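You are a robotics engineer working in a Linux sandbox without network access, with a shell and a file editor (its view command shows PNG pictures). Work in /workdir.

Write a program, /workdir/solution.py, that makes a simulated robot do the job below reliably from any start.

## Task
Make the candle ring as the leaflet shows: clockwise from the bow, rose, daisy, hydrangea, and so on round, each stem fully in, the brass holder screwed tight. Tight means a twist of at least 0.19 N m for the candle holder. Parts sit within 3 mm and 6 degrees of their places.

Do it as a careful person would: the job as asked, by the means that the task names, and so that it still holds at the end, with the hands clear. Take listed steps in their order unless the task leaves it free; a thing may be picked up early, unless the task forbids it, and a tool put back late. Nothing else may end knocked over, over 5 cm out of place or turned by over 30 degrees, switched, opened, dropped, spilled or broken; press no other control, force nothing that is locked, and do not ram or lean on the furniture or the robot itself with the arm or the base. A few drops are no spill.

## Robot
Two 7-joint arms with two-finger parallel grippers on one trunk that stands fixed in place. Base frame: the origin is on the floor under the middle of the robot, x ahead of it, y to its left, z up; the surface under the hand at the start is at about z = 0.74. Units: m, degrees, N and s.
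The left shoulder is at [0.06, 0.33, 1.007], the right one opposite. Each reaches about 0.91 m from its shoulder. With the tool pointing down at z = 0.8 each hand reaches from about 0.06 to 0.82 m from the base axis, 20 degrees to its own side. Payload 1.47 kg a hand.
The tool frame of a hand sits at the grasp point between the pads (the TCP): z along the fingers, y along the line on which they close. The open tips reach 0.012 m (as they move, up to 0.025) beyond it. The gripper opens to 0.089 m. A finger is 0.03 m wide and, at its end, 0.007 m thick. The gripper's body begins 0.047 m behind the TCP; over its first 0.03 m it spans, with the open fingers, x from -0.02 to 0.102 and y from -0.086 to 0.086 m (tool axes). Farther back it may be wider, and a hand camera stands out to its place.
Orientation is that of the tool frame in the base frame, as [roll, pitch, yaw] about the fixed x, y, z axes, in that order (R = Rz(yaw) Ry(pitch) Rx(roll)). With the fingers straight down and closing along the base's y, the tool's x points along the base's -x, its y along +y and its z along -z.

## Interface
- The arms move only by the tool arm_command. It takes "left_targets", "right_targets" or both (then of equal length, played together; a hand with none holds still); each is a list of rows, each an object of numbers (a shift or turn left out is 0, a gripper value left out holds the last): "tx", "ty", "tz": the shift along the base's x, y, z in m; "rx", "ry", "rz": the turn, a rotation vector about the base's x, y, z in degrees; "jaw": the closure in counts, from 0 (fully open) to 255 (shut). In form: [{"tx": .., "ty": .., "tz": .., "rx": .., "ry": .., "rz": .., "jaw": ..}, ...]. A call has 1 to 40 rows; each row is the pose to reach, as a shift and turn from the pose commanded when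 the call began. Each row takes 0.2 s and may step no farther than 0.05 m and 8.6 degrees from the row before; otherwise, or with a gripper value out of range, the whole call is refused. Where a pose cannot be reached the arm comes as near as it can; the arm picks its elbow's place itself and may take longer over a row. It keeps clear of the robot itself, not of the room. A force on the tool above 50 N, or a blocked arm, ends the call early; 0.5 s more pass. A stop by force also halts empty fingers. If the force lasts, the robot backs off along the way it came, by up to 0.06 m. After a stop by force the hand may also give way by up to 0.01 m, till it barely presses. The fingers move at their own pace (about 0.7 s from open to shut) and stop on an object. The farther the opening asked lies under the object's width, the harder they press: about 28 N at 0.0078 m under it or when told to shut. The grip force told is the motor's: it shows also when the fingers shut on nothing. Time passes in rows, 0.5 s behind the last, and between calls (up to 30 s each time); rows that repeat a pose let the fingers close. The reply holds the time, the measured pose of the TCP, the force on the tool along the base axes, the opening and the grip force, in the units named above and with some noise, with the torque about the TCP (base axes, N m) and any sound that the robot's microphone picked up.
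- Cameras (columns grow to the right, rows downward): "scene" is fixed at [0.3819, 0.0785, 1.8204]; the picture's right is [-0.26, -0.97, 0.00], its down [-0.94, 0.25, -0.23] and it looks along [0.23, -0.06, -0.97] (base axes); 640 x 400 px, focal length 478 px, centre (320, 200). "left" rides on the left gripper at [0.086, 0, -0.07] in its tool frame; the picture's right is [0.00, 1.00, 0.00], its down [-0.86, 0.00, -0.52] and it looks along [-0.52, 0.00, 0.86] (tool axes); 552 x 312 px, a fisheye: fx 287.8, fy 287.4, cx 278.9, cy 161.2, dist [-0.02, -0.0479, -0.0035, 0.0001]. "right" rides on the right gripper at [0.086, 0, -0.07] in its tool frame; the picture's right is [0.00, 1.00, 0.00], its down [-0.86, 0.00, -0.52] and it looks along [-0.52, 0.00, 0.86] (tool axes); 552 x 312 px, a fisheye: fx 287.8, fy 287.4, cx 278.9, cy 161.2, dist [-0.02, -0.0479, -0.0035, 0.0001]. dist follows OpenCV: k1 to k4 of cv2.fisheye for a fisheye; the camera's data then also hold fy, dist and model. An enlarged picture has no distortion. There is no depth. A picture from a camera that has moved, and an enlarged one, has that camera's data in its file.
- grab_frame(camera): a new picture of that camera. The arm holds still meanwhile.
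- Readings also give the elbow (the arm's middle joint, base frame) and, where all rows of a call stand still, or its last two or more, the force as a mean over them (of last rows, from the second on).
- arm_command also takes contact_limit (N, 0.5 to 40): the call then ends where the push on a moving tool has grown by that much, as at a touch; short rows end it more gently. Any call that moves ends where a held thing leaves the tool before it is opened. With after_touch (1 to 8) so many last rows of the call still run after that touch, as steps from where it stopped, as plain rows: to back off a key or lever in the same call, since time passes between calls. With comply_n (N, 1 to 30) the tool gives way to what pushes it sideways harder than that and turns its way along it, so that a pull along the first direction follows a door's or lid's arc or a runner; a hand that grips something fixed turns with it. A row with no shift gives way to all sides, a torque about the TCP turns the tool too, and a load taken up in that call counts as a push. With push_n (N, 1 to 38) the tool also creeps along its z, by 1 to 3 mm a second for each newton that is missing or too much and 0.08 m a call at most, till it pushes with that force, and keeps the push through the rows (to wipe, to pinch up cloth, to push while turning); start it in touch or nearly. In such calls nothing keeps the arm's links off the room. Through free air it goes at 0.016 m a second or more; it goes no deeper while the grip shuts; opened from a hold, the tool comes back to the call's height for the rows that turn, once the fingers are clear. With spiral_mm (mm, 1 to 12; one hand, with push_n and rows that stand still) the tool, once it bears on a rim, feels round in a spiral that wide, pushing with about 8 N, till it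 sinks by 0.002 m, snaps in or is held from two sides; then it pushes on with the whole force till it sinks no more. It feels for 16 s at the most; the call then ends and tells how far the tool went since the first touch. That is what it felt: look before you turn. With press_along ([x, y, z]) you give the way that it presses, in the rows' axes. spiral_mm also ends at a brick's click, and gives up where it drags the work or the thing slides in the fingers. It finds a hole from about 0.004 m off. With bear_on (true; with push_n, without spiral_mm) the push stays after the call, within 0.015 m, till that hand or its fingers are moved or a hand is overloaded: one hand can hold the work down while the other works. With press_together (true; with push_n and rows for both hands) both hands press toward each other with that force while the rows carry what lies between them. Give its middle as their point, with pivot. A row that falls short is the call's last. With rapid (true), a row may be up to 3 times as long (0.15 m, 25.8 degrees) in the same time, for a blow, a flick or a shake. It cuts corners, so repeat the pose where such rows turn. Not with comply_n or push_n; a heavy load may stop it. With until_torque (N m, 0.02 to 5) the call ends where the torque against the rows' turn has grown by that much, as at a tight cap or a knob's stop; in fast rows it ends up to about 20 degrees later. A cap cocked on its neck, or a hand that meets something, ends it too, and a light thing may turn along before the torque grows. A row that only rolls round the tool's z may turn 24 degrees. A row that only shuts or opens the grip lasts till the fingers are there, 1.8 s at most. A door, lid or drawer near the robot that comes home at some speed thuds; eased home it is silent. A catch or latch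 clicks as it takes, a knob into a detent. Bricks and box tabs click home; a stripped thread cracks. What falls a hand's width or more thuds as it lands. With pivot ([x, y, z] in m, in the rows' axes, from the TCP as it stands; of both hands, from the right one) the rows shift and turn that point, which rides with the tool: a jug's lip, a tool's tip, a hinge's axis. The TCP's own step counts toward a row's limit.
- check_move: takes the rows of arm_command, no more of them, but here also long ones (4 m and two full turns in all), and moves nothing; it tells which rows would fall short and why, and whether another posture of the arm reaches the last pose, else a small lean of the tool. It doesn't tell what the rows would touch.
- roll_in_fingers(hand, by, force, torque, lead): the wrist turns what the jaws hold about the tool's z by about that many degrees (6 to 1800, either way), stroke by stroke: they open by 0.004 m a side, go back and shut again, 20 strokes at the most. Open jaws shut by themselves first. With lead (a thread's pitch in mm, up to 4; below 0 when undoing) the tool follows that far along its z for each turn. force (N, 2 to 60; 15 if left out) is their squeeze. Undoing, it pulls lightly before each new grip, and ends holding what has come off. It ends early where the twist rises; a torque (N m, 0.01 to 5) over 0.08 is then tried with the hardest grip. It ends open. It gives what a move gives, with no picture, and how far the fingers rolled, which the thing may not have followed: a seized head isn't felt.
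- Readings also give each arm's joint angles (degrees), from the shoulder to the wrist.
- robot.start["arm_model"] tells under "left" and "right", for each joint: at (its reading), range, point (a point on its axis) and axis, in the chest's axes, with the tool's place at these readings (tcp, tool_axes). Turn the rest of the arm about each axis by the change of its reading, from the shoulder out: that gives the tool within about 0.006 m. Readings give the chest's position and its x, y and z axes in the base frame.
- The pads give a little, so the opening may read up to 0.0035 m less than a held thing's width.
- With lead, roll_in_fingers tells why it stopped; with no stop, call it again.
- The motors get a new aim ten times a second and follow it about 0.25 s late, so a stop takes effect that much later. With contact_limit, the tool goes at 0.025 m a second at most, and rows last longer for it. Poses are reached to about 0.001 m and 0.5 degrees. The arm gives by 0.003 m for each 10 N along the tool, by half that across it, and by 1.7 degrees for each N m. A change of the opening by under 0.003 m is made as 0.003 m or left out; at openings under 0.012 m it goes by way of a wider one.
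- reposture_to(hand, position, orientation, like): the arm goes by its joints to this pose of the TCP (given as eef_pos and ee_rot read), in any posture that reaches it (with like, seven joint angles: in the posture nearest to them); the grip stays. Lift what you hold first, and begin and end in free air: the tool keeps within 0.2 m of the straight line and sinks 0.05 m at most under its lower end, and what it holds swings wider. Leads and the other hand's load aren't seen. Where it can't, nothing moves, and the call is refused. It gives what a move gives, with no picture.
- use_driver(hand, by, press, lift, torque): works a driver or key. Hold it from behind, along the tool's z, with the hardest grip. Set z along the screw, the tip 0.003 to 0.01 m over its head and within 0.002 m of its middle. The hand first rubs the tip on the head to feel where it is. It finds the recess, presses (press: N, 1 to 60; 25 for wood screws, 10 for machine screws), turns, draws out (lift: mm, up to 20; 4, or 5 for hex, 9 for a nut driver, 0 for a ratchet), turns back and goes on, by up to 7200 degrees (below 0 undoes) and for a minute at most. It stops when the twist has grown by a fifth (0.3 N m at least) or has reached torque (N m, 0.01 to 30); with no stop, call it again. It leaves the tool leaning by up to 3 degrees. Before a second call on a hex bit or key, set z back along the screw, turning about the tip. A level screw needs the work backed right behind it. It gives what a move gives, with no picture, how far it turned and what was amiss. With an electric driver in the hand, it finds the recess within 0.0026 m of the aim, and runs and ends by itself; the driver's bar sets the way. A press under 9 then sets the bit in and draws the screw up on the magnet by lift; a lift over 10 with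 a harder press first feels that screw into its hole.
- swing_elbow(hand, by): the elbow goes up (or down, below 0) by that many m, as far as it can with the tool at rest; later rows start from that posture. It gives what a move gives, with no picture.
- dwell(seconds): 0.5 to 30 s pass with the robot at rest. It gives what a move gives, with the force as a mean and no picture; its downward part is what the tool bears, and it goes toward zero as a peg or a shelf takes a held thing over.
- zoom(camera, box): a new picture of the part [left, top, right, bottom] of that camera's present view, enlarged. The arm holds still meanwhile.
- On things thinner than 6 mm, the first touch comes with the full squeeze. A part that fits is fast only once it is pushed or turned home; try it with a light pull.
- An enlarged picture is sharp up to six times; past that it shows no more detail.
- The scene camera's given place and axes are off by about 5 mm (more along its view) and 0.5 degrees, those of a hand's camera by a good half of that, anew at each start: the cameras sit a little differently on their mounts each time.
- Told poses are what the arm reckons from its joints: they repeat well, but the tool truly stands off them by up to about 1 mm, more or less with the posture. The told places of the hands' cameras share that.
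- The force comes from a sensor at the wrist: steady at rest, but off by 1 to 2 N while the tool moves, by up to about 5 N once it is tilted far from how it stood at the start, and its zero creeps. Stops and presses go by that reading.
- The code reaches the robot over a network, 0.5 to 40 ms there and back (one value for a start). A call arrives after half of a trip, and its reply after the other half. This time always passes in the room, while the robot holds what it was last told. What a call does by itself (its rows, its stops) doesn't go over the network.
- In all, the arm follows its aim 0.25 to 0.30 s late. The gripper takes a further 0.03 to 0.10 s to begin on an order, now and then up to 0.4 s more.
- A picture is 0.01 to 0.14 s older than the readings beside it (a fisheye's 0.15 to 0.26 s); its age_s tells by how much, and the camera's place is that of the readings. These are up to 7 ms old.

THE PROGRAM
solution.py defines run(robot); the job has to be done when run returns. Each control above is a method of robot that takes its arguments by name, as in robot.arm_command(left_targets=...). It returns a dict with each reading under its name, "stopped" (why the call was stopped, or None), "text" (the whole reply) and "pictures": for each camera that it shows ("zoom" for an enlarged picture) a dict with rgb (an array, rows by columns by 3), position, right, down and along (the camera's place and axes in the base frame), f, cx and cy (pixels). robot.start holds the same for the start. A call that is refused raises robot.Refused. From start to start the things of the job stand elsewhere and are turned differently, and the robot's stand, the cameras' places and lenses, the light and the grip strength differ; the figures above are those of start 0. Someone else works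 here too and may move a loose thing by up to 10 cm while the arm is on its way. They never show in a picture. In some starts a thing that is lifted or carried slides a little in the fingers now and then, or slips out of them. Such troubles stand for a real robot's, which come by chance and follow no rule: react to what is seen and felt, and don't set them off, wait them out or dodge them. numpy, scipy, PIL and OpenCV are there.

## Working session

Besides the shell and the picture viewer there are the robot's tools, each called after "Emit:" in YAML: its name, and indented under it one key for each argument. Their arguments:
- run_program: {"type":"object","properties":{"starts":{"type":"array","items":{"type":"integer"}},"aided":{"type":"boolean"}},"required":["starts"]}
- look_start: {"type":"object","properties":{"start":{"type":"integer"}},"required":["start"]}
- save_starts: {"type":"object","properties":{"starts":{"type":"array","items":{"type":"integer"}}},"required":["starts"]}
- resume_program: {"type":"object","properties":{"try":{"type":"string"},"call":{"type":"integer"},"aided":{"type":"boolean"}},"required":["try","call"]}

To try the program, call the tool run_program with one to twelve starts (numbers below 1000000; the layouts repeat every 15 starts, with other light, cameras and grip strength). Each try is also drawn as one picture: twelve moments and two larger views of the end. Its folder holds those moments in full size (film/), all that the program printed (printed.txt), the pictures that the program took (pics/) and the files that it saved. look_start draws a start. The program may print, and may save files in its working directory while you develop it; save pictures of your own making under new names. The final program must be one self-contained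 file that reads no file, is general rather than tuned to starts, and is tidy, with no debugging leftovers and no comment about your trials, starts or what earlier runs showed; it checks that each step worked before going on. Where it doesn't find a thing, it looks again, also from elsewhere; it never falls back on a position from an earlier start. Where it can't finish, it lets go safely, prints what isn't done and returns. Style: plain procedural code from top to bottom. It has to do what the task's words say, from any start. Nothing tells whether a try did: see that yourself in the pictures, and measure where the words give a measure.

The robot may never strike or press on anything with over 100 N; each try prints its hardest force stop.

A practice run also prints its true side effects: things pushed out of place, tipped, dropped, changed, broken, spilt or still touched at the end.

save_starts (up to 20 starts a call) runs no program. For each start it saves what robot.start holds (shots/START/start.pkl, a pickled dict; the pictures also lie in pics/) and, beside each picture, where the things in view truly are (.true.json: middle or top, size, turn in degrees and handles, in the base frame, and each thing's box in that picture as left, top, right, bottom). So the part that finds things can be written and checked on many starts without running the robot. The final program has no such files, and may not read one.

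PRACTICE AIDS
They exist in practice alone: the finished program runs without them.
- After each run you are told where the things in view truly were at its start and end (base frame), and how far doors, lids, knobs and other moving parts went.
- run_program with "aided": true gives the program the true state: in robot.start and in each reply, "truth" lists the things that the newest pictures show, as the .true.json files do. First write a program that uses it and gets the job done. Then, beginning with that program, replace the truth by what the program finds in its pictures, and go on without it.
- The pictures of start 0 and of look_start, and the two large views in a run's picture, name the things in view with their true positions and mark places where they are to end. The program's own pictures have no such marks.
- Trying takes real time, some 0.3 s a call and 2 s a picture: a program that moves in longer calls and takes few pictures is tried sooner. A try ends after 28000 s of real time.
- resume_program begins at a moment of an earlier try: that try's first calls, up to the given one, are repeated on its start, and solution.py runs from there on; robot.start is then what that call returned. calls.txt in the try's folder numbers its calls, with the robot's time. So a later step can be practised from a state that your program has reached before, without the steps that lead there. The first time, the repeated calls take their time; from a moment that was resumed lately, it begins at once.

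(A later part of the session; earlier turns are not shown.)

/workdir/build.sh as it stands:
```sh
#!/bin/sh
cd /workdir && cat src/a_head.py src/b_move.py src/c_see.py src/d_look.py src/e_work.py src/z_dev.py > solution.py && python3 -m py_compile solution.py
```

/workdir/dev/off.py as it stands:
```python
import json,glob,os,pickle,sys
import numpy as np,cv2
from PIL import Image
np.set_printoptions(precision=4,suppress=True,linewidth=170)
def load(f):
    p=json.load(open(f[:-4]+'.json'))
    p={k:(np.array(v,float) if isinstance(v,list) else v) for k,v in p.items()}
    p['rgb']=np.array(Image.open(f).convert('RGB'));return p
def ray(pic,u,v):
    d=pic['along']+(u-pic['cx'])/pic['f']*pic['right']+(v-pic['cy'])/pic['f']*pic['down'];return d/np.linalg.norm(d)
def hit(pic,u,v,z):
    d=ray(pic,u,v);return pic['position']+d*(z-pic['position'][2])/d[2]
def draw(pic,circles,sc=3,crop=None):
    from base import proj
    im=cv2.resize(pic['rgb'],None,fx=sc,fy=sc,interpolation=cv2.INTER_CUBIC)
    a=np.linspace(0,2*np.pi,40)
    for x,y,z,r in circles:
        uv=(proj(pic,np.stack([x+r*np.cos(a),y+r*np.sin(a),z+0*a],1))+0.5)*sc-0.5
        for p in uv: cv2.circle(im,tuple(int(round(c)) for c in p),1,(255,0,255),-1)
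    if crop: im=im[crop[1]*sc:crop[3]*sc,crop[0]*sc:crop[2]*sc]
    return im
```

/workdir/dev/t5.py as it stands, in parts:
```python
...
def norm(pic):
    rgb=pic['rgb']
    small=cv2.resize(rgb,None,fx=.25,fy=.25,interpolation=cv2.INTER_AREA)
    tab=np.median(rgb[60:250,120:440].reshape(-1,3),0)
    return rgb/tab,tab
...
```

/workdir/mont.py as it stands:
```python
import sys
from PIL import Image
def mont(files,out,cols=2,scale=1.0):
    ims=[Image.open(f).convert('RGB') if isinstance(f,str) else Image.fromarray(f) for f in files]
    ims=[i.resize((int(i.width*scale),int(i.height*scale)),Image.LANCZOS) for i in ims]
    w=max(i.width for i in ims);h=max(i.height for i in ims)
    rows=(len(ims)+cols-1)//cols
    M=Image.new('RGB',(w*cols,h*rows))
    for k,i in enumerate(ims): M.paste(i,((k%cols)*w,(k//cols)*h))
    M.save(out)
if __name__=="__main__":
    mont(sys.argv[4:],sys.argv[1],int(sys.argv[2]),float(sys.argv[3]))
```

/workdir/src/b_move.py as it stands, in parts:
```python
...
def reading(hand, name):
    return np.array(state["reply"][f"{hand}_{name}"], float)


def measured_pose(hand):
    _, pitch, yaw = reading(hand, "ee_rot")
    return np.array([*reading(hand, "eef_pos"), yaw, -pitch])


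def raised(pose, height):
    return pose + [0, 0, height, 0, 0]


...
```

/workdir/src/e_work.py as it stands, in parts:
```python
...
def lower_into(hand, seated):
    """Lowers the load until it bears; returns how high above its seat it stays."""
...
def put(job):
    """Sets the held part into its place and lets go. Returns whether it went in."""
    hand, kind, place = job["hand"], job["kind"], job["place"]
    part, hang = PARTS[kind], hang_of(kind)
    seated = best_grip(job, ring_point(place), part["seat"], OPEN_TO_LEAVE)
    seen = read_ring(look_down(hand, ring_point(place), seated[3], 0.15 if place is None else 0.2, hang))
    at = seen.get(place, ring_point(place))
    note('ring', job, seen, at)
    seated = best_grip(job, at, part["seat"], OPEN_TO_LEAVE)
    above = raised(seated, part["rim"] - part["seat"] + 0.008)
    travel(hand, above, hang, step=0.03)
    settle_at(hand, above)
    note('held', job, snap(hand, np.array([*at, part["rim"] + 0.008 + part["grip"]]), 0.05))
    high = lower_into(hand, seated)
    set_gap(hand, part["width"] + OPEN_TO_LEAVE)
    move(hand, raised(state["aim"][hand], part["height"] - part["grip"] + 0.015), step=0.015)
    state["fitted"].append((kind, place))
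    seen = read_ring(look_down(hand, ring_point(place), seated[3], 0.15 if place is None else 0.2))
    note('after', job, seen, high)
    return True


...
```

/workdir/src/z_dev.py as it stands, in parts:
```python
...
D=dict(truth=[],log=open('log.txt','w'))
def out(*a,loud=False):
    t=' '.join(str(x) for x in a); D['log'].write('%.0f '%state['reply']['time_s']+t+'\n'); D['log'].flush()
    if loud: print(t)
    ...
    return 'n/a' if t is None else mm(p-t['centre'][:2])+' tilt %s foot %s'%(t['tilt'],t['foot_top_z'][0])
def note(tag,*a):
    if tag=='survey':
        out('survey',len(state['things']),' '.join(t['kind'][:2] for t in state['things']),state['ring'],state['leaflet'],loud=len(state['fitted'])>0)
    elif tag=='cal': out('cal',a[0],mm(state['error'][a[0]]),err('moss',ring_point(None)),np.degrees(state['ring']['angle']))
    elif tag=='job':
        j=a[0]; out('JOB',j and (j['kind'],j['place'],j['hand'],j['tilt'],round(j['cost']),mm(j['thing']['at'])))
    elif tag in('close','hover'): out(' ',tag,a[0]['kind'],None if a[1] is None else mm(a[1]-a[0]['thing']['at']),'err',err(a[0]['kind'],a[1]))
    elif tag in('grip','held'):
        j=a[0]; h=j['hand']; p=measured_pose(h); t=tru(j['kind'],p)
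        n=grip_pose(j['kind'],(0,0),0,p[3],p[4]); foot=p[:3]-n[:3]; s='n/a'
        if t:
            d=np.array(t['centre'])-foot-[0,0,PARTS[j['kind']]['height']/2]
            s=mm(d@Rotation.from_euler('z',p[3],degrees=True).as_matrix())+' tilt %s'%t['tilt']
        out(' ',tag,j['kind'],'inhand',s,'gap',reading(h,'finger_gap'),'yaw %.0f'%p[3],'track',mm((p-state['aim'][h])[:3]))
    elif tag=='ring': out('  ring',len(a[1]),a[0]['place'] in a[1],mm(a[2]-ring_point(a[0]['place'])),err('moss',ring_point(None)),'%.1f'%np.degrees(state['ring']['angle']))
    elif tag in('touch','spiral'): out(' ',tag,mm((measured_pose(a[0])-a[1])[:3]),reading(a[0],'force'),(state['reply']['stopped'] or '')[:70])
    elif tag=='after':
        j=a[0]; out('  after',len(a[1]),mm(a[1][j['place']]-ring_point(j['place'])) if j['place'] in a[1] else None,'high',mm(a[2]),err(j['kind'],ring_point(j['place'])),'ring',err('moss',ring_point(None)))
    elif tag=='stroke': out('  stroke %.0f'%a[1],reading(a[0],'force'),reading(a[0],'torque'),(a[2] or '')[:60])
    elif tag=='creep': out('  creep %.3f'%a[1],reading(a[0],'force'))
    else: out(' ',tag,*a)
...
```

View /workdir/pics/a.png

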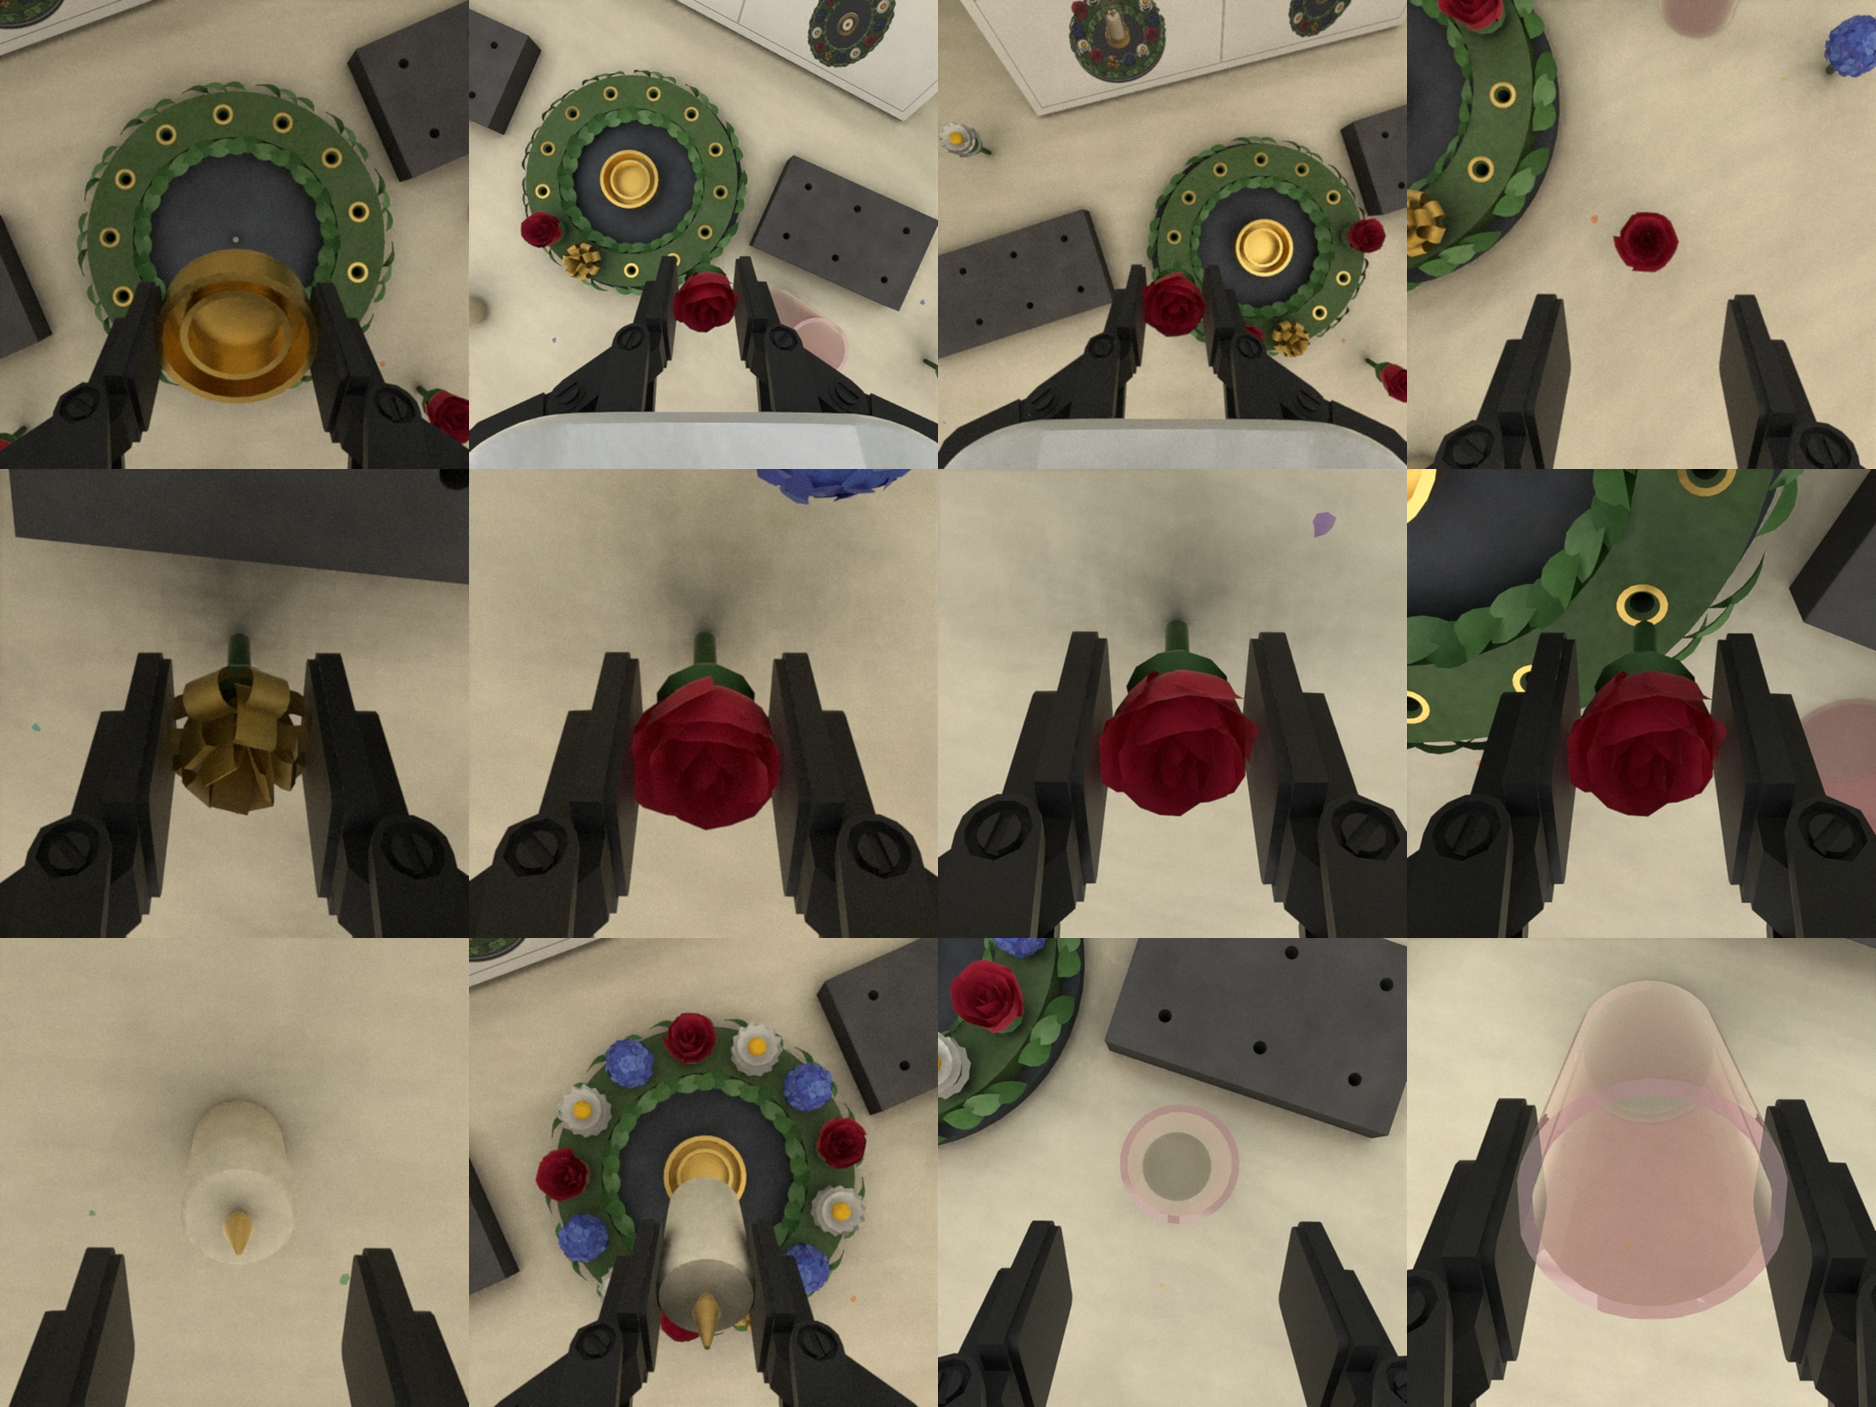

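```bash
cd /workdir && python3 - <<'E'
s=open('src/z_dev.py').read()
s=s.replace("def note(tag,*a):\n","""import pickle as _pk, copy as _cp
REC=open('rec.pkl','wb'); _snap=snap
def snap(hand,*a,**k):
    p=_snap(hand,*a,**k); D['n']=D.get('n',-1)+1
    D['rec']=dict(n=D['n'],pic={x:y for x,y in p.items() if x!='rgb'},truth=D['truth'],pose=measured_pose(hand),gap=float(reading(hand,'finger_gap')),job=_cp.deepcopy(D.get('job')),time=state['reply']['time_s'],
        state=_cp.deepcopy({x:state[x] for x in ('ring','fitted','things','leaflet')}))
    return p
def note(tag,*a):
    if tag=='job': D['job']=a[0]
    if D.get('rec') and tag not in ('job','survey'):
        _pk.dump(dict(D.pop('rec'),tag=tag),REC); REC.flush()
    D['rec']=None
""")
s=s.replace("D['log'].write('%.0f '%state['reply']['time_s']+t","D['log'].write('%.0f #%d '%(state['reply']['time_s'],D.get('n',0))+t")
open('src/z_dev.py','w').write(s)
s=open('src/e_work.py').read()
s=s.replace("    high = lower_into(hand, seated)","    high = lower_into(hand, raised(seated, 0.004 * (kind == 'holder')))")
open('src/e_work.py','w').write(s)
E
./build.sh
```

```text
(no output)
```

Emit:
run_program:
  starts: [0,2,3,4,5,6]
  aided: true

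```text
start 0: the program crashed; ended at 3 s after 2 calls; force stops 0; side effects: none; picture: runs/014_start0/film.png
truly, at the start (base frame, m): moss ring base middle [0.655, 0.033, 0.756], turned -88.0 degrees; daisy pick middle [0.516, 0.269, 0.763], turned 85.0 degrees; rose pick middle [0.587, 0.344, 0.763], turned 25.0 degrees; hydrangea pick middle [0.658, 0.441, 0.763], turned 72.0 degrees; bow pick middle [0.494, 0.011, 0.763], turned -5.0 degrees; rose pick middle [0.817, 0.096, 0.763], turned -99.0 degrees; daisy pick middle [0.858, 0.331, 0.763], turned -130.0 degrees; hydrangea pick middle [0.501, 0.185, 0.763], turned 37.0 degrees; rose pick middle [0.816, -0.055, 0.763], turned -49.0 degrees; hydrangea pick middle [0.591, -0.358, 0.763], turned 174.0 degrees; daisy pick middle [0.449, -0.239, 0.763], turned -48.0 degrees; daisy pick middle [0.773, -0.277, 0.763], turned 26.0 degrees; hydrangea pick middle [0.696, -0.194, 0.764], turned -79.0 degrees; rose pick middle [0.477, -0.298, 0.763], turned 61.0 degrees; battery candle middle [0.573, 0.208, 0.778], turned 16.0 degrees; candle chimney middle [0.701, -0.39, 0.784], turned 95.0 degrees
truly, at the end (base frame, m): moss ring base middle [0.655, 0.033, 0.756], turned -88.0 degrees; daisy pick middle [0.516, 0.269, 0.763], turned 85.0 degrees; rose pick middle [0.587, 0.344, 0.763], turned 25.0 degrees; hydrangea pick middle [0.658, 0.441, 0.763], turned 72.0 degrees; bow pick middle [0.494, 0.011, 0.763], turned -5.0 degrees; rose pick middle [0.817, 0.096, 0.763], turned -99.0 degrees; daisy pick middle [0.858, 0.331, 0.763], turned -130.0 degrees; hydrangea pick middle [0.501, 0.185, 0.763], turned 37.0 degrees; rose pick middle [0.816, -0.055, 0.763], turned -49.0 degrees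; hydrangea pick middle [0.591, -0.358, 0.763], turned 174.0 degrees; daisy pick middle [0.449, -0.239, 0.763], turned -48.0 degrees; daisy pick middle [0.773, -0.277, 0.763], turned 26.0 degrees; hydrangea pick middle [0.696, -0.194, 0.764], turned -79.0 degrees; rose pick middle [0.477, -0.298, 0.763], turned 61.0 degrees; battery candle middle [0.573, 0.208, 0.778], turned 16.0 degrees; candle chimney middle [0.701, -0.39, 0.784], turned 95.0 degrees
Traceback (most recent call last):
  File "solution.py", line 894, in run
    _run(Spy(robot))
    ~~~~^^^^^^^^^^^^
  File "solution.py", line 821, in run
    survey()
    ~~~~~~^^
  File "solution.py", line 555, in survey
    pictures = overview()
  File "solution.py", line 545, in overview
    park(hand)
    ~~~~^^^^^^
  File "solution.py", line 141, in park
    state["reply"] = state["robot"].reposture_to(
                     ~~~~~~~~~~~~~~~~~~~~~~~~~~~^
  File "solution.py", line 883, in f
    r=getattr(s.r,name)(**k); s.n+=1
Refused: it found no way there; nothing moved

start 2: the program ran to its end; ended at 899 s after 555 calls; force stops 0; side effects: none; picture: runs/014_start2/film.png
truly, at the start (base frame, m): moss ring base middle [0.672, 0.107, 0.756], turned -93.0 degrees; daisy pick middle [0.822, 0.382, 0.763], turned 90.0 degrees; rose pick middle [0.55, 0.339, 0.763], turned 63.0 degrees; hydrangea pick middle [0.576, 0.27, 0.763], turned 81.0 degrees; bow pick middle [0.481, 0.194, 0.763], turned -109.0 degrees; rose pick middle [0.534, 0.506, 0.763], turned -125.0 degrees; daisy pick middle [0.421, 0.225, 0.763], turned 17.0 degrees; hydrangea pick middle [0.606, 0.456, 0.763], turned 66.0 degrees; rose pick middle [0.834, -0.152, 0.763], turned -40.0 degrees; hydrangea pick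 middle [0.509, 0.088, 0.763], turned 60.0 degrees; daisy pick middle [0.43, -0.023, 0.763], turned -126.0 degrees; daisy pick middle [0.577, -0.06, 0.763], turned 112.0 degrees; hydrangea pick middle [0.511, -0.114, 0.763], turned 67.0 degrees; rose pick middle [0.785, -0.282, 0.763], turned -47.0 degrees; battery candle middle [0.801, 0.48, 0.778], turned 134.0 degrees; candle chimney middle [0.603, -0.237, 0.784], turned 90.0 degrees
truly, at the end (base frame, m): moss ring base middle [0.66, 0.141, 0.756], turned -90.0 degrees; daisy pick middle [0.736, 0.046, 0.764], turned -177.0 degrees; rose pick middle [0.683, 0.174, 0.767], turned -89.0 degrees; hydrangea pick middle [0.593, 0.074, 0.795], turned 20.0 degrees; bow pick middle [0.585, 0.116, 0.795], turned -116.0 degrees; rose pick middle [0.602, 0.151, 0.764], turned 150.0 degrees; daisy pick middle [0.632, 0.188, 0.767], turned 124.0 degrees; hydrangea pick middle [0.664, 0.205, 0.775], turned 54.0 degrees; rose pick middle [0.81, 0.061, 0.763], turned 147.0 degrees; hydrangea pick middle [0.509, 0.088, 0.763], turned 60.0 degrees; daisy pick middle [0.591, 0.038, 0.755], turned -74.0 degrees; daisy pick middle [0.745, 0.162, 0.776], turned 105.0 degrees; hydrangea pick middle [0.696, 0.026, 0.763], turned 63.0 degrees; rose pick middle [0.598, -0.006, 0.763], turned -138.0 degrees; battery candle middle [0.707, 0.128, 0.773], turned 77.0 degrees; candle chimney middle [0.603, -0.237, 0.784], turned 90.0 degrees
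survey 3 hy ch ca {'centre': array([0.66613406, 0.14229003]), 'angle': np.float64(3.0802731638767757)} {'foot': array([0.824, 0.13 ]), 'back': array([0.99862953, 0.05233596])}
survey 3 hy ch ca {'centre': array([0.66613508, 0.14221645]), 'angle': np.float64(3.0802731638767757)} {'foot': array([0.824, 0.13 ]), 'back': array([0.99862953, 0.05233596])}
survey 3 hy ch ca {'centre': array([0.66605523, 0.14185808]), 'angle': np.float64(3.0802731638767757)} {'foot': array([0.824, 0.132]), 'back': array([0.99862953, 0.05233596])}
survey 3 hy ch ca {'centre': array([0.66609611, 0.14185233]), 'angle': np.float64(3.0802731638767757)} {'foot': array([0.824, 0.13 ]), 'back': array([0.99862953, 0.05233596])}
survey 3 hy ch ca {'centre': array([0.66622136, 0.14212785]), 'angle': np.float64(3.0802731638767757)} {'foot': array([0.824, 0.13 ]), 'back': array([0.99862953, 0.05233596])}
survey 2 hy ch {'centre': array([0.66773127, 0.14125131]), 'angle': np.float64(3.0802731638767757)} {'foot': array([0.824, 0.128]), 'back': array([0.99862953, 0.05233596])}
survey 2 hy ch {'centre': array([0.66761207, 0.14122959]), 'angle': np.float64(3.0802731638767757)} {'foot': array([0.824, 0.132]), 'back': array([0.99862953, 0.05233596])}
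survey 2 hy ch {'centre': array([0.6676977 , 0.14116986]), 'angle': np.float64(3.0802731638767757)} {'foot': array([0.824, 0.13 ]), 'back': array([0.99862953, 0.05233596])}
survey 2 hy ch {'centre': array([0.66768905, 0.14099035]), 'angle': np.float64(3.0802731638767757)} {'foot': array([0.824, 0.132]), 'back': array([0.99862953, 0.05233596])}
survey 2 hy ch {'centre': array([0.6679651 , 0.14144633]), 'angle': np.float64(3.0802731638767757)} {'foot': array([0.824, 0.132]), 'back': array([0.99862953, 0.05233596])}
cpu 94 fitted 14

start 3: the program ran to its end; ended at 1010 s after 787 calls; force stops 0; side effects: none; picture: runs/014_start3/film.png
truly, at the start (base frame, m): moss ring base middle [0.708, -0.021, 0.756], turned -89.0 degrees; daisy pick middle [0.859, 0.267, 0.763], turned -28.0 degrees; rose pick middle [0.47, 0.088, 0.763], turned 137.0 degrees; hydrangea pick middle [0.619, 0.397, 0.763], turned 14.0 degrees; bow pick middle [0.487, -0.025, 0.763], turned -127.0 degrees; rose pick middle [0.721, 0.435, 0.763], turned 92.0 degrees; daisy pick middle [0.604, 0.292, 0.763], turned -84.0 degrees; hydrangea pick middle [0.773, 0.204, 0.764], turned -90.0 degrees; rose pick middle [0.641, -0.312, 0.763], turned 107.0 degrees; hydrangea pick middle [0.488, -0.119, 0.763], turned -164.0 degrees; daisy pick middle [0.519, -0.255, 0.763], turned 3.0 degrees; daisy pick middle [0.835, -0.206, 0.763], turned 50.0 degrees; hydrangea pick middle [0.649, -0.416, 0.763], turned -32.0 degrees; rose pick middle [0.874, -0.311, 0.763], turned -87.0 degrees; battery candle middle [0.605, 0.207, 0.778], turned 39.0 degrees; candle chimney middle [0.47, -0.187, 0.784], turned -14.0 degrees
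truly, at the end (base frame, m): moss ring base middle [0.71, -0.021, 0.756], turned -89.0 degrees; daisy pick middle [0.775, 0.038, 0.776], turned -52.0 degrees; rose pick middle [0.631, 0.019, 0.776], turned 82.0 degrees; hydrangea pick middle [0.698, 0.067, 0.776], turned 16.0 degrees; bow pick middle [0.622, -0.022, 0.776], turned -135.0 degrees; rose pick middle [0.74, 0.062, 0.776], turned 54.0 degrees; daisy pick middle [0.659, 0.052, 0.776], turned -10.0 degrees; hydrangea pick middle [0.795, 0.001, 0.776], turned -143.0 degrees; rose pick middle [0.701, -0.108, 0.776], turned 122.0 degrees; hydrangea pick middle [0.633, -0.063, 0.776], turned 103.0 degrees; daisy pick middle [0.661, -0.094, 0.776], turned 10.0 degrees; daisy pick middle [0.776, -0.079, 0.776], turned 99.0 degrees; hydrangea pick middle [0.742, -0.103, 0.776], turned -7.0 degrees; rose pick middle [0.795, -0.041, 0.776], turned -62.0 degrees; battery candle middle [0.709, -0.02, 0.806], turned 22.0 degrees; candle chimney middle [0.47, -0.187, 0.784], turned -14.0 degrees
survey 1 ch {'centre': array([ 0.71069393, -0.02075164]), 'angle': np.float64(-3.13293318334318)} {'foot': array([ 0.882, -0.042]), 'back': array([0.99965732, 0.02617695])}
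survey 1 ch {'centre': array([ 0.71066261, -0.02071496]), 'angle': np.float64(-3.13293318334318)} {'foot': array([ 0.882, -0.042]), 'back': array([0.99965732, 0.02617695])}
survey 1 ch {'centre': array([ 0.71089223, -0.02071061]), 'angle': np.float64(-3.13293318334318)} {'foot': array([ 0.882, -0.04 ]), 'back': array([0.99965732, 0.02617695])}
survey 1 ch {'centre': array([ 0.71077003, -0.02067047]), 'angle': np.float64(-3.13293318334318)} {'foot': array([ 0.882, -0.042]), 'back': array([0.99965732, 0.02617695])}
survey 1 ch {'centre': array([ 0.7105256 , -0.02051738]), 'angle': np.float64(-3.13293318334318)} {'foot': array([ 0.882, -0.042]), 'back': array([0.99965732, 0.02617695])}
cpu 65 fitted 15

start 4: the program crashed; ended at 186 s after 90 calls; force stops 0; side effects: none; picture: runs/014_start4/film.png
truly, at the start (base frame, m): moss ring base middle [0.667, 0.063, 0.756], turned -87.0 degrees; daisy pick middle [0.603, 0.348, 0.763], turned 132.0 degrees; rose pick middle [0.853, 0.447, 0.763], turned 117.0 degrees; hydrangea pick middle [0.667, 0.304, 0.764], turned -90.0 degrees; bow pick middle [0.481, 0.226, 0.763], turned 134.0 degrees; rose pick middle [0.705, 0.491, 0.763], turned -143.0 degrees; daisy pick middle [0.606, 0.267, 0.763], turned -58.0 degrees; hydrangea pick middle [0.523, 0.323, 0.763], turned -125.0 degrees; rose pick middle [0.506, -0.03, 0.763], turned 166.0 degrees; hydrangea pick middle [0.366, -0.065, 0.763], turned -172.0 degrees; daisy pick middle [0.471, -0.258, 0.763], turned -121.0 degrees; daisy pick middle [0.5, 0.039, 0.763], turned -145.0 degrees; hydrangea pick middle [0.595, -0.129, 0.763], turned 6.0 degrees; rose pick middle [0.899, -0.118, 0.763], turned 148.0 degrees; battery candle middle [0.481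, 0.169, 0.778], turned 7.0 degrees; candle chimney middle [0.556, -0.197, 0.784], turned -67.0 degrees
truly, at the end (base frame, m): moss ring base middle [0.667, 0.062, 0.756], turned -88.0 degrees; daisy pick middle [0.603, 0.348, 0.763], turned 132.0 degrees; rose pick middle [0.853, 0.447, 0.763], turned 117.0 degrees; hydrangea pick middle [0.667, 0.304, 0.764], turned -90.0 degrees; bow pick middle [0.481, 0.226, 0.763], turned 134.0 degrees; rose pick middle [0.705, 0.491, 0.763], turned -143.0 degrees; daisy pick middle [0.606, 0.267, 0.763], turned -58.0 degrees; hydrangea pick middle [0.523, 0.323, 0.763], turned -125.0 degrees; rose pick middle [0.506, -0.03, 0.763], turned 166.0 degrees; hydrangea pick middle [0.366, -0.065, 0.763], turned -172.0 degrees; daisy pick middle [0.471, -0.258, 0.763], turned -121.0 degrees; daisy pick middle [0.5, 0.039, 0.763], turned -145.0 degrees; hydrangea pick middle [0.595, -0.129, 0.763], turned 6.0 degrees; rose pick middle [0.899, -0.118, 0.763], turned 148.0 degrees; battery candle middle [0.481, 0.169, 0.778], turned 7.0 degrees; candle chimney middle [0.556, -0.197, 0.784], turned -67.0 degrees
Traceback (most recent call last):
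  File "solution.py", line 894, in run
    _run(Spy(robot))
    ~~~~^^^^^^^^^^^^
  File "solution.py", line 827, in run
    screw_holder()
    ~~~~~~~~~~~~^^
  File "solution.py", line 781, in screw_holder
    play({hand: arc(state["aim"][hand][3], first, 8 if tilt else 16)})
    ~~~~^^^^^^^^^^^^^^^^^^^^^^^^^^^^^^^^^^^^^^^^^^^^^^^^^^^^^^^^^^^^^^
  File "solution.py", line 101, in play
    state["reply"] = state["robot"].arm_command(**targets, **options)
                     ~~~~~~~~~~~~~~~~~~~~~~~~~~^^^^^^^^^^^^^^^^^^^^^^
  File "solution.py", line 883, in f
    r=getattr(s.r,name)(**k); s.n+=1
Refused: row 1 steps farther than a row can; nothing moved

start 5: the program ran to its end; ended at 948 s after 652 calls; force stops 0; side effects: none; picture: runs/014_start5/film.png
truly, at the start (base frame, m): moss ring base middle [0.693, 0.077, 0.756], turned -93.0 degrees; daisy pick middle [0.617, 0.34, 0.763], turned 90.0 degrees; rose pick middle [0.44, 0.249, 0.763], turned -22.0 degrees; hydrangea pick middle [0.52, 0.179, 0.763], turned -90.0 degrees; bow pick middle [0.549, 0.356, 0.763], turned 91.0 degrees; rose pick middle [0.669, 0.5, 0.763], turned -66.0 degrees; daisy pick middle [0.815, 0.345, 0.763], turned 150.0 degrees; hydrangea pick middle [0.732, 0.305, 0.764], turned -92.0 degrees; rose pick middle [0.411, -0.046, 0.763], turned -135.0 degrees; hydrangea pick middle [0.496, -0.038, 0.763], turned 6.0 degrees; daisy pick middle [0.581, -0.345, 0.763], turned 37.0 degrees; daisy pick middle [0.533, -0.101, 0.763], turned -78.0 degrees; hydrangea pick middle [0.603, -0.124, 0.763], turned 10.0 degrees; rose pick middle [0.535, -0.229, 0.763], turned 107.0 degrees; battery candle middle [0.576, 0.282, 0.778], turned 54.0 degrees; candle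 chimney middle [0.454, -0.177, 0.784], turned 19.0 degrees
truly, at the end (base frame, m): moss ring base middle [0.692, 0.077, 0.756], turned -93.0 degrees; daisy pick middle [0.646, 0.152, 0.776], turned 113.0 degrees; rose pick middle [0.616, 0.121, 0.776], turned -101.0 degrees; hydrangea pick middle [0.778, 0.094, 0.776], turned -134.0 degrees; bow pick middle [0.604, 0.081, 0.776], turned 84.0 degrees; rose pick middle [0.686, 0.582, 0.752], turned -29.0 degrees; daisy pick middle [0.755, 0.015, 0.776], turned 126.0 degrees; hydrangea pick middle [0.685, 0.165, 0.776], turned -86.0 degrees; rose pick middle [0.727, 0.158, 0.776], turned -98.0 degrees; hydrangea pick middle [0.612, 0.039, 0.776], turned -20.0 degrees; daisy pick middle [0.639, 0.007, 0.776], turned 31.0 degrees; daisy pick middle [0.76, 0.132, 0.776], turned -67.0 degrees; hydrangea pick middle [0.719, -0.007, 0.776], turned 8.0 degrees; rose pick middle [0.677, -0.01, 0.776], turned 125.0 degrees; battery candle middle [0.576, 0.282, 0.778], turned 54.0 degrees; candle chimney middle [0.454, -0.177, 0.784], turned 19.0 degrees
85 , 0.07738456]), 'angle': np.float64(3.094080252085442)} {'foot': array([0.868, 0.07 ]), 'back': array([0.99965732, 0.02617695])}
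survey 11 ro hy hy hy hy da da da da ch ca {'centre': array([0.69077357, 0.07727691]), 'angle': np.float64(3.094080252085442)} {'foot': array([0.868, 0.068]), 'back': array([0.99965732, 0.02617695])}
survey 11 ro hy hy hy hy da da da da ch ca {'centre': array([0.69046773, 0.07722399]), 'angle': np.float64(3.094080252085442)} {'foot': array([0.868, 0.068]), 'back': array([0.99965732, 0.02617695])}
survey 11 ro hy hy hy hy da da da da ch ca {'centre': array([0.69039255, 0.07727307]), 'angle': np.float64(3.094080252085442)} {'foot': array([0.868, 0.068]), 'back': array([0.99965732, 0.02617695])}
survey 3 ro ch ca {'centre': array([0.69043047, 0.07708288]), 'angle': np.float64(3.095546702876147)} {'foot': array([0.868, 0.068]), 'back': array([0.99965732, 0.02617695])}
survey 3 ro ch ca {'centre': array([0.69066031, 0.07748537]), 'angle': np.float64(3.095546702876147)} {'foot': array([0.868, 0.068]), 'back': array([0.99965732, 0.02617695])}
survey 3 ro ch ca {'centre': array([0.69087712, 0.07742459]), 'angle': np.float64(3.095546702876147)} {'foot': array([0.868, 0.068]), 'back': array([0.99965732, 0.02617695])}
survey 3 ro ch ca {'centre': array([0.69043784, 0.0773937 ]), 'angle': np.float64(3.095546702876147)} {'foot': array([0.868, 0.068]), 'back': array([0.99965732, 0.02617695])}
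survey 3 ro ch ca {'centre': array([0.69069948, 0.07766959]), 'angle': np.float64(3.095546702876147)} {'foot': array([0.868, 0.068]), 'back': array([0.99965732, 0.02617695])}
survey 3 ro ch ca {'centre': array([0.69024841, 0.07748287]), 'angle': np.float64(3.095546702876147)} {'foot': array([0.868, 0.068]), 'back': array([0.99965732, 0.02617695])}
survey 3 ro ch ca {'centre': array([0.69077786, 0.07776327]), 'angle': np.float64(3.095546702876147)} {'foot': array([0.868, 0.068]), 'back': array([0.99965732, 0.02617695])}
survey 3 ro ch ca {'centre': array([0.69073244, 0.07769143]), 'angle': np.float64(3.095546702876147)} {'foot': array([0.868, 0.068]), 'back': array([0.99965732, 0.02617695])}
survey 3 ro ch ca {'centre': array([0.69069867, 0.07751061]), 'angle': np.float64(3.095546702876147)} {'foot': array([0.868, 0.068]), 'back': array([0.99965732, 0.02617695])}
survey 3 ro ch ca {'centre': array([0.69073557, 0.07775751]), 'angle': np.float64(3.095546702876147)} {'foot': array([0.868, 0.068]), 'back': array([0.99965732, 0.02617695])}
cpu 126 fitted 13

start 6: the program crashed; ended at 188 s after 90 calls; force stops 0; side effects: none; picture: runs/014_start6/film.png
truly, at the start (base frame, m): moss ring base middle [0.666, 0.021, 0.756], turned -84.0 degrees; daisy pick middle [0.609, 0.367, 0.763], turned -178.0 degrees; rose pick middle [0.481, 0.107, 0.763], turned -102.0 degrees; hydrangea pick middle [0.556, 0.366, 0.763], turned 92.0 degrees; bow pick middle [0.842, 0.368, 0.763], turned 49.0 degrees; rose pick middle [0.595, 0.293, 0.763], turned 56.0 degrees; daisy pick middle [0.54, 0.223, 0.763], turned -77.0 degrees; hydrangea pick middle [0.495, 0.392, 0.763], turned 30.0 degrees; rose pick middle [0.428, -0.052, 0.763], turned 44.0 degrees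; hydrangea pick middle [0.546, -0.23, 0.763], turned 85.0 degrees; daisy pick middle [0.491, 0.049, 0.763], turned 156.0 degrees; daisy pick middle [0.778, -0.368, 0.763], turned 143.0 degrees; hydrangea pick middle [0.438, -0.263, 0.763], turned -89.0 degrees; rose pick middle [0.485, -0.172, 0.763], turned -56.0 degrees; battery candle middle [0.604, 0.214, 0.778], turned -123.0 degrees; candle chimney middle [0.583, -0.311, 0.784], turned -111.0 degrees
truly, at the end (base frame, m): moss ring base middle [0.666, 0.02, 0.756], turned -84.0 degrees; daisy pick middle [0.609, 0.367, 0.763], turned -178.0 degrees; rose pick middle [0.481, 0.107, 0.763], turned -102.0 degrees; hydrangea pick middle [0.556, 0.366, 0.763], turned 92.0 degrees; bow pick middle [0.842, 0.368, 0.763], turned 49.0 degrees; rose pick middle [0.595, 0.293, 0.763], turned 56.0 degrees; daisy pick middle [0.54, 0.223, 0.763], turned -77.0 degrees; hydrangea pick middle [0.495, 0.392, 0.763], turned 30.0 degrees; rose pick middle [0.428, -0.052, 0.763], turned 44.0 degrees; hydrangea pick middle [0.546, -0.23, 0.763], turned 85.0 degrees; daisy pick middle [0.491, 0.049, 0.763], turned 156.0 degrees; daisy pick middle [0.778, -0.368, 0.763], turned 143.0 degrees; hydrangea pick middle [0.438, -0.263, 0.763], turned -89.0 degrees; rose pick middle [0.485, -0.172, 0.763], turned -56.0 degrees; battery candle middle [0.604, 0.214, 0.778], turned -123.0 degrees; candle chimney middle [0.583, -0.311, 0.784], turned -111.0 degrees
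Traceback (most recent call last):
  File "solution.py", line 894, in run
    _run(Spy(robot))
    ~~~~^^^^^^^^^^^^
  File "solution.py", line 827, in run
    screw_holder()
    ~~~~~~~~~~~~^^
  File "solution.py", line 781, in screw_holder
    play({hand: arc(state["aim"][hand][3], first, 8 if tilt else 16)})
    ~~~~^^^^^^^^^^^^^^^^^^^^^^^^^^^^^^^^^^^^^^^^^^^^^^^^^^^^^^^^^^^^^^
  File "solution.py", line 101, in play
    state["reply"] = state["robot"].arm_command(**targets, **options)
                     ~~~~~~~~~~~~~~~~~~~~~~~~~~^^^^^^^^^^^^^^^^^^^^^^
  File "solution.py", line 883, in f
    r=getattr(s.r,name)(**k); s.n+=1
Refused: row 1 steps farther than a row can; nothing moved
```

```bash
cd /workdir; cut -c1-150 runs/014_start2/log.txt | grep -v -E "stroke|creep" | head -44;  echo; cut -c1-150 runs/014_start5/log.txt | grep -B12 -A8 -m1 "survey 11"; grep -h -E "chimney" runs/014_start[35]/log.txt | cut -c1-100 | head -5; grep -h -E " candle" runs/014_start5/log.txt | cut -c1-100 | head -5
```

```text
16 #7 survey 16 ho ro ro ro ro hy hy hy hy bo da da da da ch ca {'centre': array([0.67184852, 0.11096894]), 'angle': 3.141592653589793} {'foot': array
34 #11 cal left [1.0 -1.7 0.0 1.3 -0.2 0.8] [0.2 1.4] tilt 0 foot 0.74 176.55962124659814
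53 #15 cal right [0.0 0.0 0.0 0.0 0.0 0.0] [-0.9 -0.9] tilt 0 foot 0.74 176.51918234467652
53 #15 JOB ('holder', None, 'right', 15, 12, '[510.6 -260.7]')
59 #16   close holder [-2.1 -2.0] err n/a
61 #17   hover holder [-2.8 -1.6] err n/a
64 #18   grip holder inhand n/a gap 0.0545 yaw 6 track [-0.2 0.2 0.5]
68 #19   ring 0 False [0.0 0.0] [-0.9 -0.9] tilt 0 foot 0.74 176.5
71 #20   held holder inhand n/a gap 0.0545 yaw 36 track [0.6 0.0 -0.1]
73 #20   touch [0.9 -0.6 2.9] [-0.1  0.3  0.5] stopped in row 1 (right hand): the force on the tool changed by as muc
77 #21   after 6 None high [2.9] n/a ring [-2.4 3.3] tilt 0 foot 0.74
248 #22 JOB ('bow', 0, 'left', 0, 0, '[480.3 194.5]')
254 #23   close bow [0.0 1.2] err [-0.6 1.6] tilt 0 foot 0.74
256 #24   hover bow [1.1 -0.5] err [0.5 1.2] tilt 0 foot 0.74
258 #25   grip bow inhand [1.0 0.3 0.8] tilt 1 gap 0.0315 yaw -18 track [-0.5 -0.6 -0.3]
261 #26   ring 0 False [0.0 0.0] [9.6 -30.7] tilt 0 foot 0.74 176.5
265 #27   held bow inhand [1.5 0.2 0.8] tilt 1 gap 0.0315 yaw -24 track [-0.2 0.7 -0.3]
266 #27   touch [0.3 1.0 18.4] [0.1 0.  1. ] stopped in row 1 (left hand): the force on the tool changed by as much
283 #27   spiral [2.3 0.7 18.3] [-1.1  1.8  7.9] 
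288 #28   after 0 None high [18.3] [-3.3 -0.3] tilt 0 foot 0.772 ring [9.6 -30.7] tilt 0 foot 0.74
288 #28 JOB ('rose', 4, 'left', 0, 0, '[550.2 339.2]')
293 #29   close rose [-1.7 2.1] err [-1.5 2.3] tilt 0 foot 0.74
296 #30   hover rose [-4.1 -0.7] err [-5.6 1.6] tilt 0 foot 0.74
298 #31   grip rose inhand [1.6 0.6 5.0] tilt 1 gap 0.0313 yaw -0 track [-0.1 0.1 -4.6]
301 #32   ring 0 False [0.0 0.0] [9.6 -30.7] tilt 0 foot 0.74 176.5
305 #33   held rose inhand [1.8 0.5 5.0] tilt 0 gap 0.0313 yaw -12 track [0.5 0.4 -4.6]
307 #33   touch [0.4 -0.2 -4.5] [-0.3  0.2  1. ] stopped in row 1 (left hand): the force on the tool changed by as much
311 #34   after 0 None high [-4.5] [20.7 18.5] tilt 90 foot 0.75 ring [9.6 -30.7] tilt 0 foot 0.74
311 #34 JOB ('rose', 1, 'left', 0, 4, '[535.8 505.2]')
316 #35   close rose [-1.6 -0.3] err [0.2 -1.1] tilt 0 foot 0.74
319 #36   hover rose [-4.0 -0.4] err [-3.8 -1.5] tilt 0 foot 0.74
322 #37   grip rose inhand [0.4 0.3 1.1] tilt 0 gap 0.0313 yaw 18 track [0.5 -1.3 -0.6]
328 #38   ring 0 False [0.0 0.0] [9.6 -30.7] tilt 0 foot 0.74 176.5
330 #39   held rose inhand [0.3 -0.3 0.8] tilt 1 gap 0.0313 yaw -90 track [0.0 -0.5 -0.3]
332 #39   touch [-0.1 -1.0 23.7] [-0.3  0.5  0.5] stopped in row 1 (left hand): the force on the tool changed by as much
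337 #39   spiral [2.2 -0.1 -2.0] [-0.2  0.8  1.1] stopped in row 3 (left hand): it sank and bears again, or is held from
341 #40   after 0 None high [-2.0] [-17.7 -9.1] tilt 90 foot 0.748 ring [9.6 -30.7] tilt 0 foot 0.74
341 #40 JOB ('rose', 10, 'right', 8, 9, '[788.2 -275.5]')
351 #41   close rose [-3.3 -2.1] err [-0.1 4.4] tilt 0 foot 0.74
353 #42   hover rose [-5.6 -1.3] err [-5.7 3.1] tilt 0 foot 0.74
355 #43   grip rose inhand [-0.4 -0.0 0.8] tilt 1 gap 0.0313 yaw 6 track [-0.6 -0.3 -0.3]
359 #44   ring 0 False [0.0 0.0] [9.6 -30.7] tilt 0 foot 0.74 176.5
361 #45   held rose inhand [-0.9 -0.2 0.5] tilt 1 gap 0.0313 yaw 30 track [0.0 -0.1 -0.0]
363 #45   touch [0.0 -0.1 -3.9] [0.5 0.2 0.2] 

324 #50   after 13 [0.6 -1.4] high [-0.7] [-1.1 0.8] tilt 0 foot 0.753 ring [-1.3 -0.1] tilt 0 foot 0.74
324 #50 JOB ('rose', 10, 'right', 0, 5, '[534.9 -229.0]')
336 #51   close rose [-0.4 0.3] err [-0.5 0.3] tilt 0 foot 0.74
338 #52   hover rose [-3.0 -1.7] err [-3.5 -1.4] tilt 0 foot 0.74
340 #53   grip rose inhand [-0.8 0.8 0.5] tilt 0 gap 0.0313 yaw 12 track [0.4 0.1 0.0]
344 #54   ring 11 True [-0.2 -0.1] [0.6 -0.3] tilt 0 foot 0.74 177.3
346 #55   held rose inhand [-0.5 0.4 -0.2] tilt 0 gap 0.0313 yaw 30 track [-0.2 0.0 -0.3]
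348 #55   touch [-0.1 0.2 -0.3] [-0.1 -0.2  0.7] stopped in row 1 (right hand): the force on the tool changed by as muc
352 #56   after 12 [-0.7 -0.5] high [-0.3] [0.9 -0.2] tilt 0 foot 0.753 ring [0.6 -0.4] tilt 0 foot 0.74
352 #56 JOB ('rose', 7, 'left', 22, 13, '[691.7 584.5]')
361 #57   close rose [-1.5 10.1] err [4.3 12.6] tilt 64 foot 0.723
363 #58   hover rose [4.2 3.4] err [8.5 16.0] tilt 64 foot 0.723
381 #66 survey 11 ro hy hy hy hy da da da da ch ca {'centre': array([0.6906985 , 0.07738456]), 'angle': np.float64(3.094080252085442)} {'foot': array(
381 #66 JOB ('rose', 7, 'left', 22, 13, '[696.1 584.9]')
392 #67   close rose [-1.5 9.6] err [5.6 11.5] tilt 64 foot 0.726
394 #68   hover rose [5.1 2.8] err [10.8 14.3] tilt 64 foot 0.726
415 #76 survey 11 ro hy hy hy hy da da da da ch ca {'centre': array([0.69077357, 0.07727691]), 'angle': np.float64(3.094080252085442)} {'foot': array(
415 #76 JOB ('rose', 7, 'left', 22, 13, '[693.5 585.0]')
425 #77   close rose [-1.5 9.2] err [4.1 12.2] tilt 64 foot 0.724
427 #78   hover rose [5.5 3.4] err [9.6 15.6] tilt 64 foot 0.724
447 #86 survey 11 ro hy hy hy hy da da da da ch ca {'centre': array([0.69046773, 0.07722399]), 'angle': np.float64(3.094080252085442)} {'foot': array(
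874 #106 JOB ('chimney', None, 'right', 15, 14, '[471.4 -187.5]')
884 #107   close chimney [4.7 0.3] err [6.1 -0.2] tilt 0 foot 0.74
886 #108   hover chimney [-9.0 -2.6] err [-2.9 -2.8] tilt 0 foot 0.74
899 #116 JOB ('chimney', None, 'right', 15, 14, '[474.3 -188.6]')
908 #117   close chimney [2.9 1.5] err [7.2 -0.1] tilt 0 foot 0.74
687 #145   close candle [-0.8 -1.1] err [-1.5 -0.4] tilt 0 foot 0.74
689 #146   hover candle None err n/a
712 #155   close candle [-0.5 -1.0] err [-1.2 -0.1] tilt 0 foot 0.74
714 #156   hover candle None err n/a
737 #165   close candle [-0.9 -1.2] err [-1.5 -0.2] tilt 0 foot 0.74
```

```bash
cd /workdir && cut -c1-130 runs/014_start5/log.txt | grep -v -E "stroke|creep|held|touch|ring|grip" | head -24; cat > dev/rec.py <<'E'
from off import *
sys.path.insert(0,'.')
from mont import mont
G=globals()
def src(*names):
    exec(''.join(open(f'src/{n}.py').read() for n in names),G)
src(*sorted(os.path.basename(f)[:-3] for f in glob.glob('src/[a-y]_*.py')))
def note(*a): pass
NM={'battery candle':'candle','candle chimney':'chimney','candle holder':'holder'}
def recs(pat,tags=None,kinds=None):
    for d in sorted(glob.glob('runs/'+pat)):
        if not os.path.exists(d+'/rec.pkl'): continue
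        F=sorted((f for f in glob.glob(d+'/pics/*.png') if not os.path.basename(f).startswith('000')),key=lambda f:int(os.path.basename(f).split('_')[0]))
        f=open(d+'/rec.pkl','rb')
        while True:
            try: r=pickle.load(f)
            except EOFError: break
            if tags and r['tag'] not in tags: continue
            if kinds and not (r['job'] and r['job']['kind'] in kinds): continue
            r['run']=d[5:]; r['file']=F[r['n']]
            r['pic']['rgb']=np.array(Image.open(r['file']).convert('RGB'))
            yield r
def tru(r,kind,p):
    T=[t for t in r['truth'] if NM.get(t['name'],t['name'].split()[0])==kind]
    return min(T,key=lambda t:np.linalg.norm(np.array(t['centre'][:2])-p[:2])) if T else None
def files(run):
    return sorted((f for f in glob.glob('runs/'+run+'/pics/*.png') if not os.path.basename(f).startswith('000')),key=lambda f:int(os.path.basename(f).split('_')[0]))
if __name__=='__main__':
    F=files(sys.argv[1]); mont([F[int(i)] for i in sys.argv[4:]],'pics/a.png',int(sys.argv[2]),float(sys.argv[3]))
E
python3 - <<'E'
import sys; sys.path.insert(0,'dev')
from rec import *
last=None
for r in recs('014_start5'):
    t=tru(r,'rose',np.array([.67,.53]))
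    if t and t['centre'][1]>.45 and t['centre']!=last: print(r['n'],r['tag'],r['time'],t); last=t['centre']
A=files('014_start2');B=files('014_start5')
mont([A[i] for i in (8,12,13,19)]+[B[i] for i in (4,57,58,29)],'pics/a.png',4,.8)
E
```

```text
16 #7 survey 16 ho ro ro ro ro hy hy hy hy bo da da da da ch ca {'centre': array([0.69149217, 0.08108289]), 'angle': 3.14159265358
34 #11 cal left [3.0 0.8 -3.5 -1.7 0.8 -0.7] [-1.4 0.6] tilt 0 foot 0.74 177.21840453062725
51 #15 cal right [-3.8 -1.9 2.5 0.8 -2.2 -3.7] [0.6 -0.9] tilt 0 foot 0.74 177.37804196991547
51 #15 JOB ('holder', None, 'left', 0, 2, '[477.1 108.1]')
64 #16   close holder [0.6 -2.7] err n/a
66 #17   hover holder [-0.7 -0.2] err n/a
226 #22 JOB ('bow', 0, 'left', 0, 1, '[545.7 357.4]')
231 #23   close bow [2.0 -1.3] err [-1.2 0.1] tilt 0 foot 0.74
233 #24   hover bow [1.2 -0.8] err [-0.1 -0.7] tilt 0 foot 0.74
247 #28 JOB ('rose', 4, 'left', 0, 1, '[668.3 502.8]')
254 #29   close rose [1.3 -2.4] err [0.6 0.5] tilt 0 foot 0.74
254 #29 SOUND 143 thud
256 #30   hover rose None err n/a
271 #38 survey 14 ro ro ro ro hy hy hy hy da da da da ch ca {'centre': array([0.69056773, 0.07773574]), 'angle': np.float64(3.0922
271 #38 JOB ('rose', 4, 'left', 0, 2, '[411.1 -46.1]')
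284 #39   close rose [-0.6 -0.6] err [-0.4 -0.7] tilt 0 foot 0.74
286 #40   hover rose [-3.1 2.7] err [-3.6 2.1] tilt 0 foot 0.74
300 #44 JOB ('rose', 1, 'left', 0, 3, '[440.3 250.2]')
306 #45   close rose [-0.8 -0.9] err [-0.5 0.3] tilt 0 foot 0.74
308 #46   hover rose [-3.4 1.1] err [-3.9 1.3] tilt 0 foot 0.74
324 #50 JOB ('rose', 10, 'right', 0, 5, '[534.9 -229.0]')
336 #51   close rose [-0.4 0.3] err [-0.5 0.3] tilt 0 foot 0.74
338 #52   hover rose [-3.0 -1.7] err [-3.5 -1.4] tilt 0 foot 0.74
352 #56 JOB ('rose', 7, 'left', 22, 13, '[691.7 584.5]')
11 cal 34.0 {'name': 'rose pick', 'centre': [0.669, 0.5, 0.763], 'size': [0.032, 0.032, 0.047], 'yaw': -66.0, 'tilt': 0, 'foot_top_z': [0.74, 0.787]}
30 hover 255.8 {'name': 'rose pick', 'centre': [0.671, 0.565, 0.752], 'size': [0.032, 0.032, 0.047], 'yaw': 12.0, 'tilt': 64, 'foot_top_z': [0.722, 0.783]}
39 close 283.8 {'name': 'rose pick', 'centre': [0.686, 0.582, 0.752], 'size': [0.032, 0.032, 0.047], 'yaw': -32.0, 'tilt': 64, 'foot_top_z': [0.723, 0.782]}
67 close 391.8 {'name': 'rose pick', 'centre': [0.689, 0.583, 0.752], 'size': [0.032, 0.032, 0.047], 'yaw': -29.0, 'tilt': 64, 'foot_top_z': [0.726, 0.778]}
77 close 425.3 {'name': 'rose pick', 'centre': [0.688, 0.582, 0.752], 'size': [0.032, 0.032, 0.047], 'yaw': -31.0, 'tilt': 64, 'foot_top_z': [0.724, 0.781]}
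87 close 457.5 {'name': 'rose pick', 'centre': [0.687, 0.582, 0.752], 'size': [0.032, 0.032, 0.047], 'yaw': -30.0, 'tilt': 65, 'foot_top_z': [0.724, 0.779]}
97 close 491.8 {'name': 'rose pick', 'centre': [0.686, 0.582, 0.752], 'size': [0.032, 0.032, 0.047], 'yaw': -29.0, 'tilt': 65, 'foot_top_z': [0.724, 0.779]}
```

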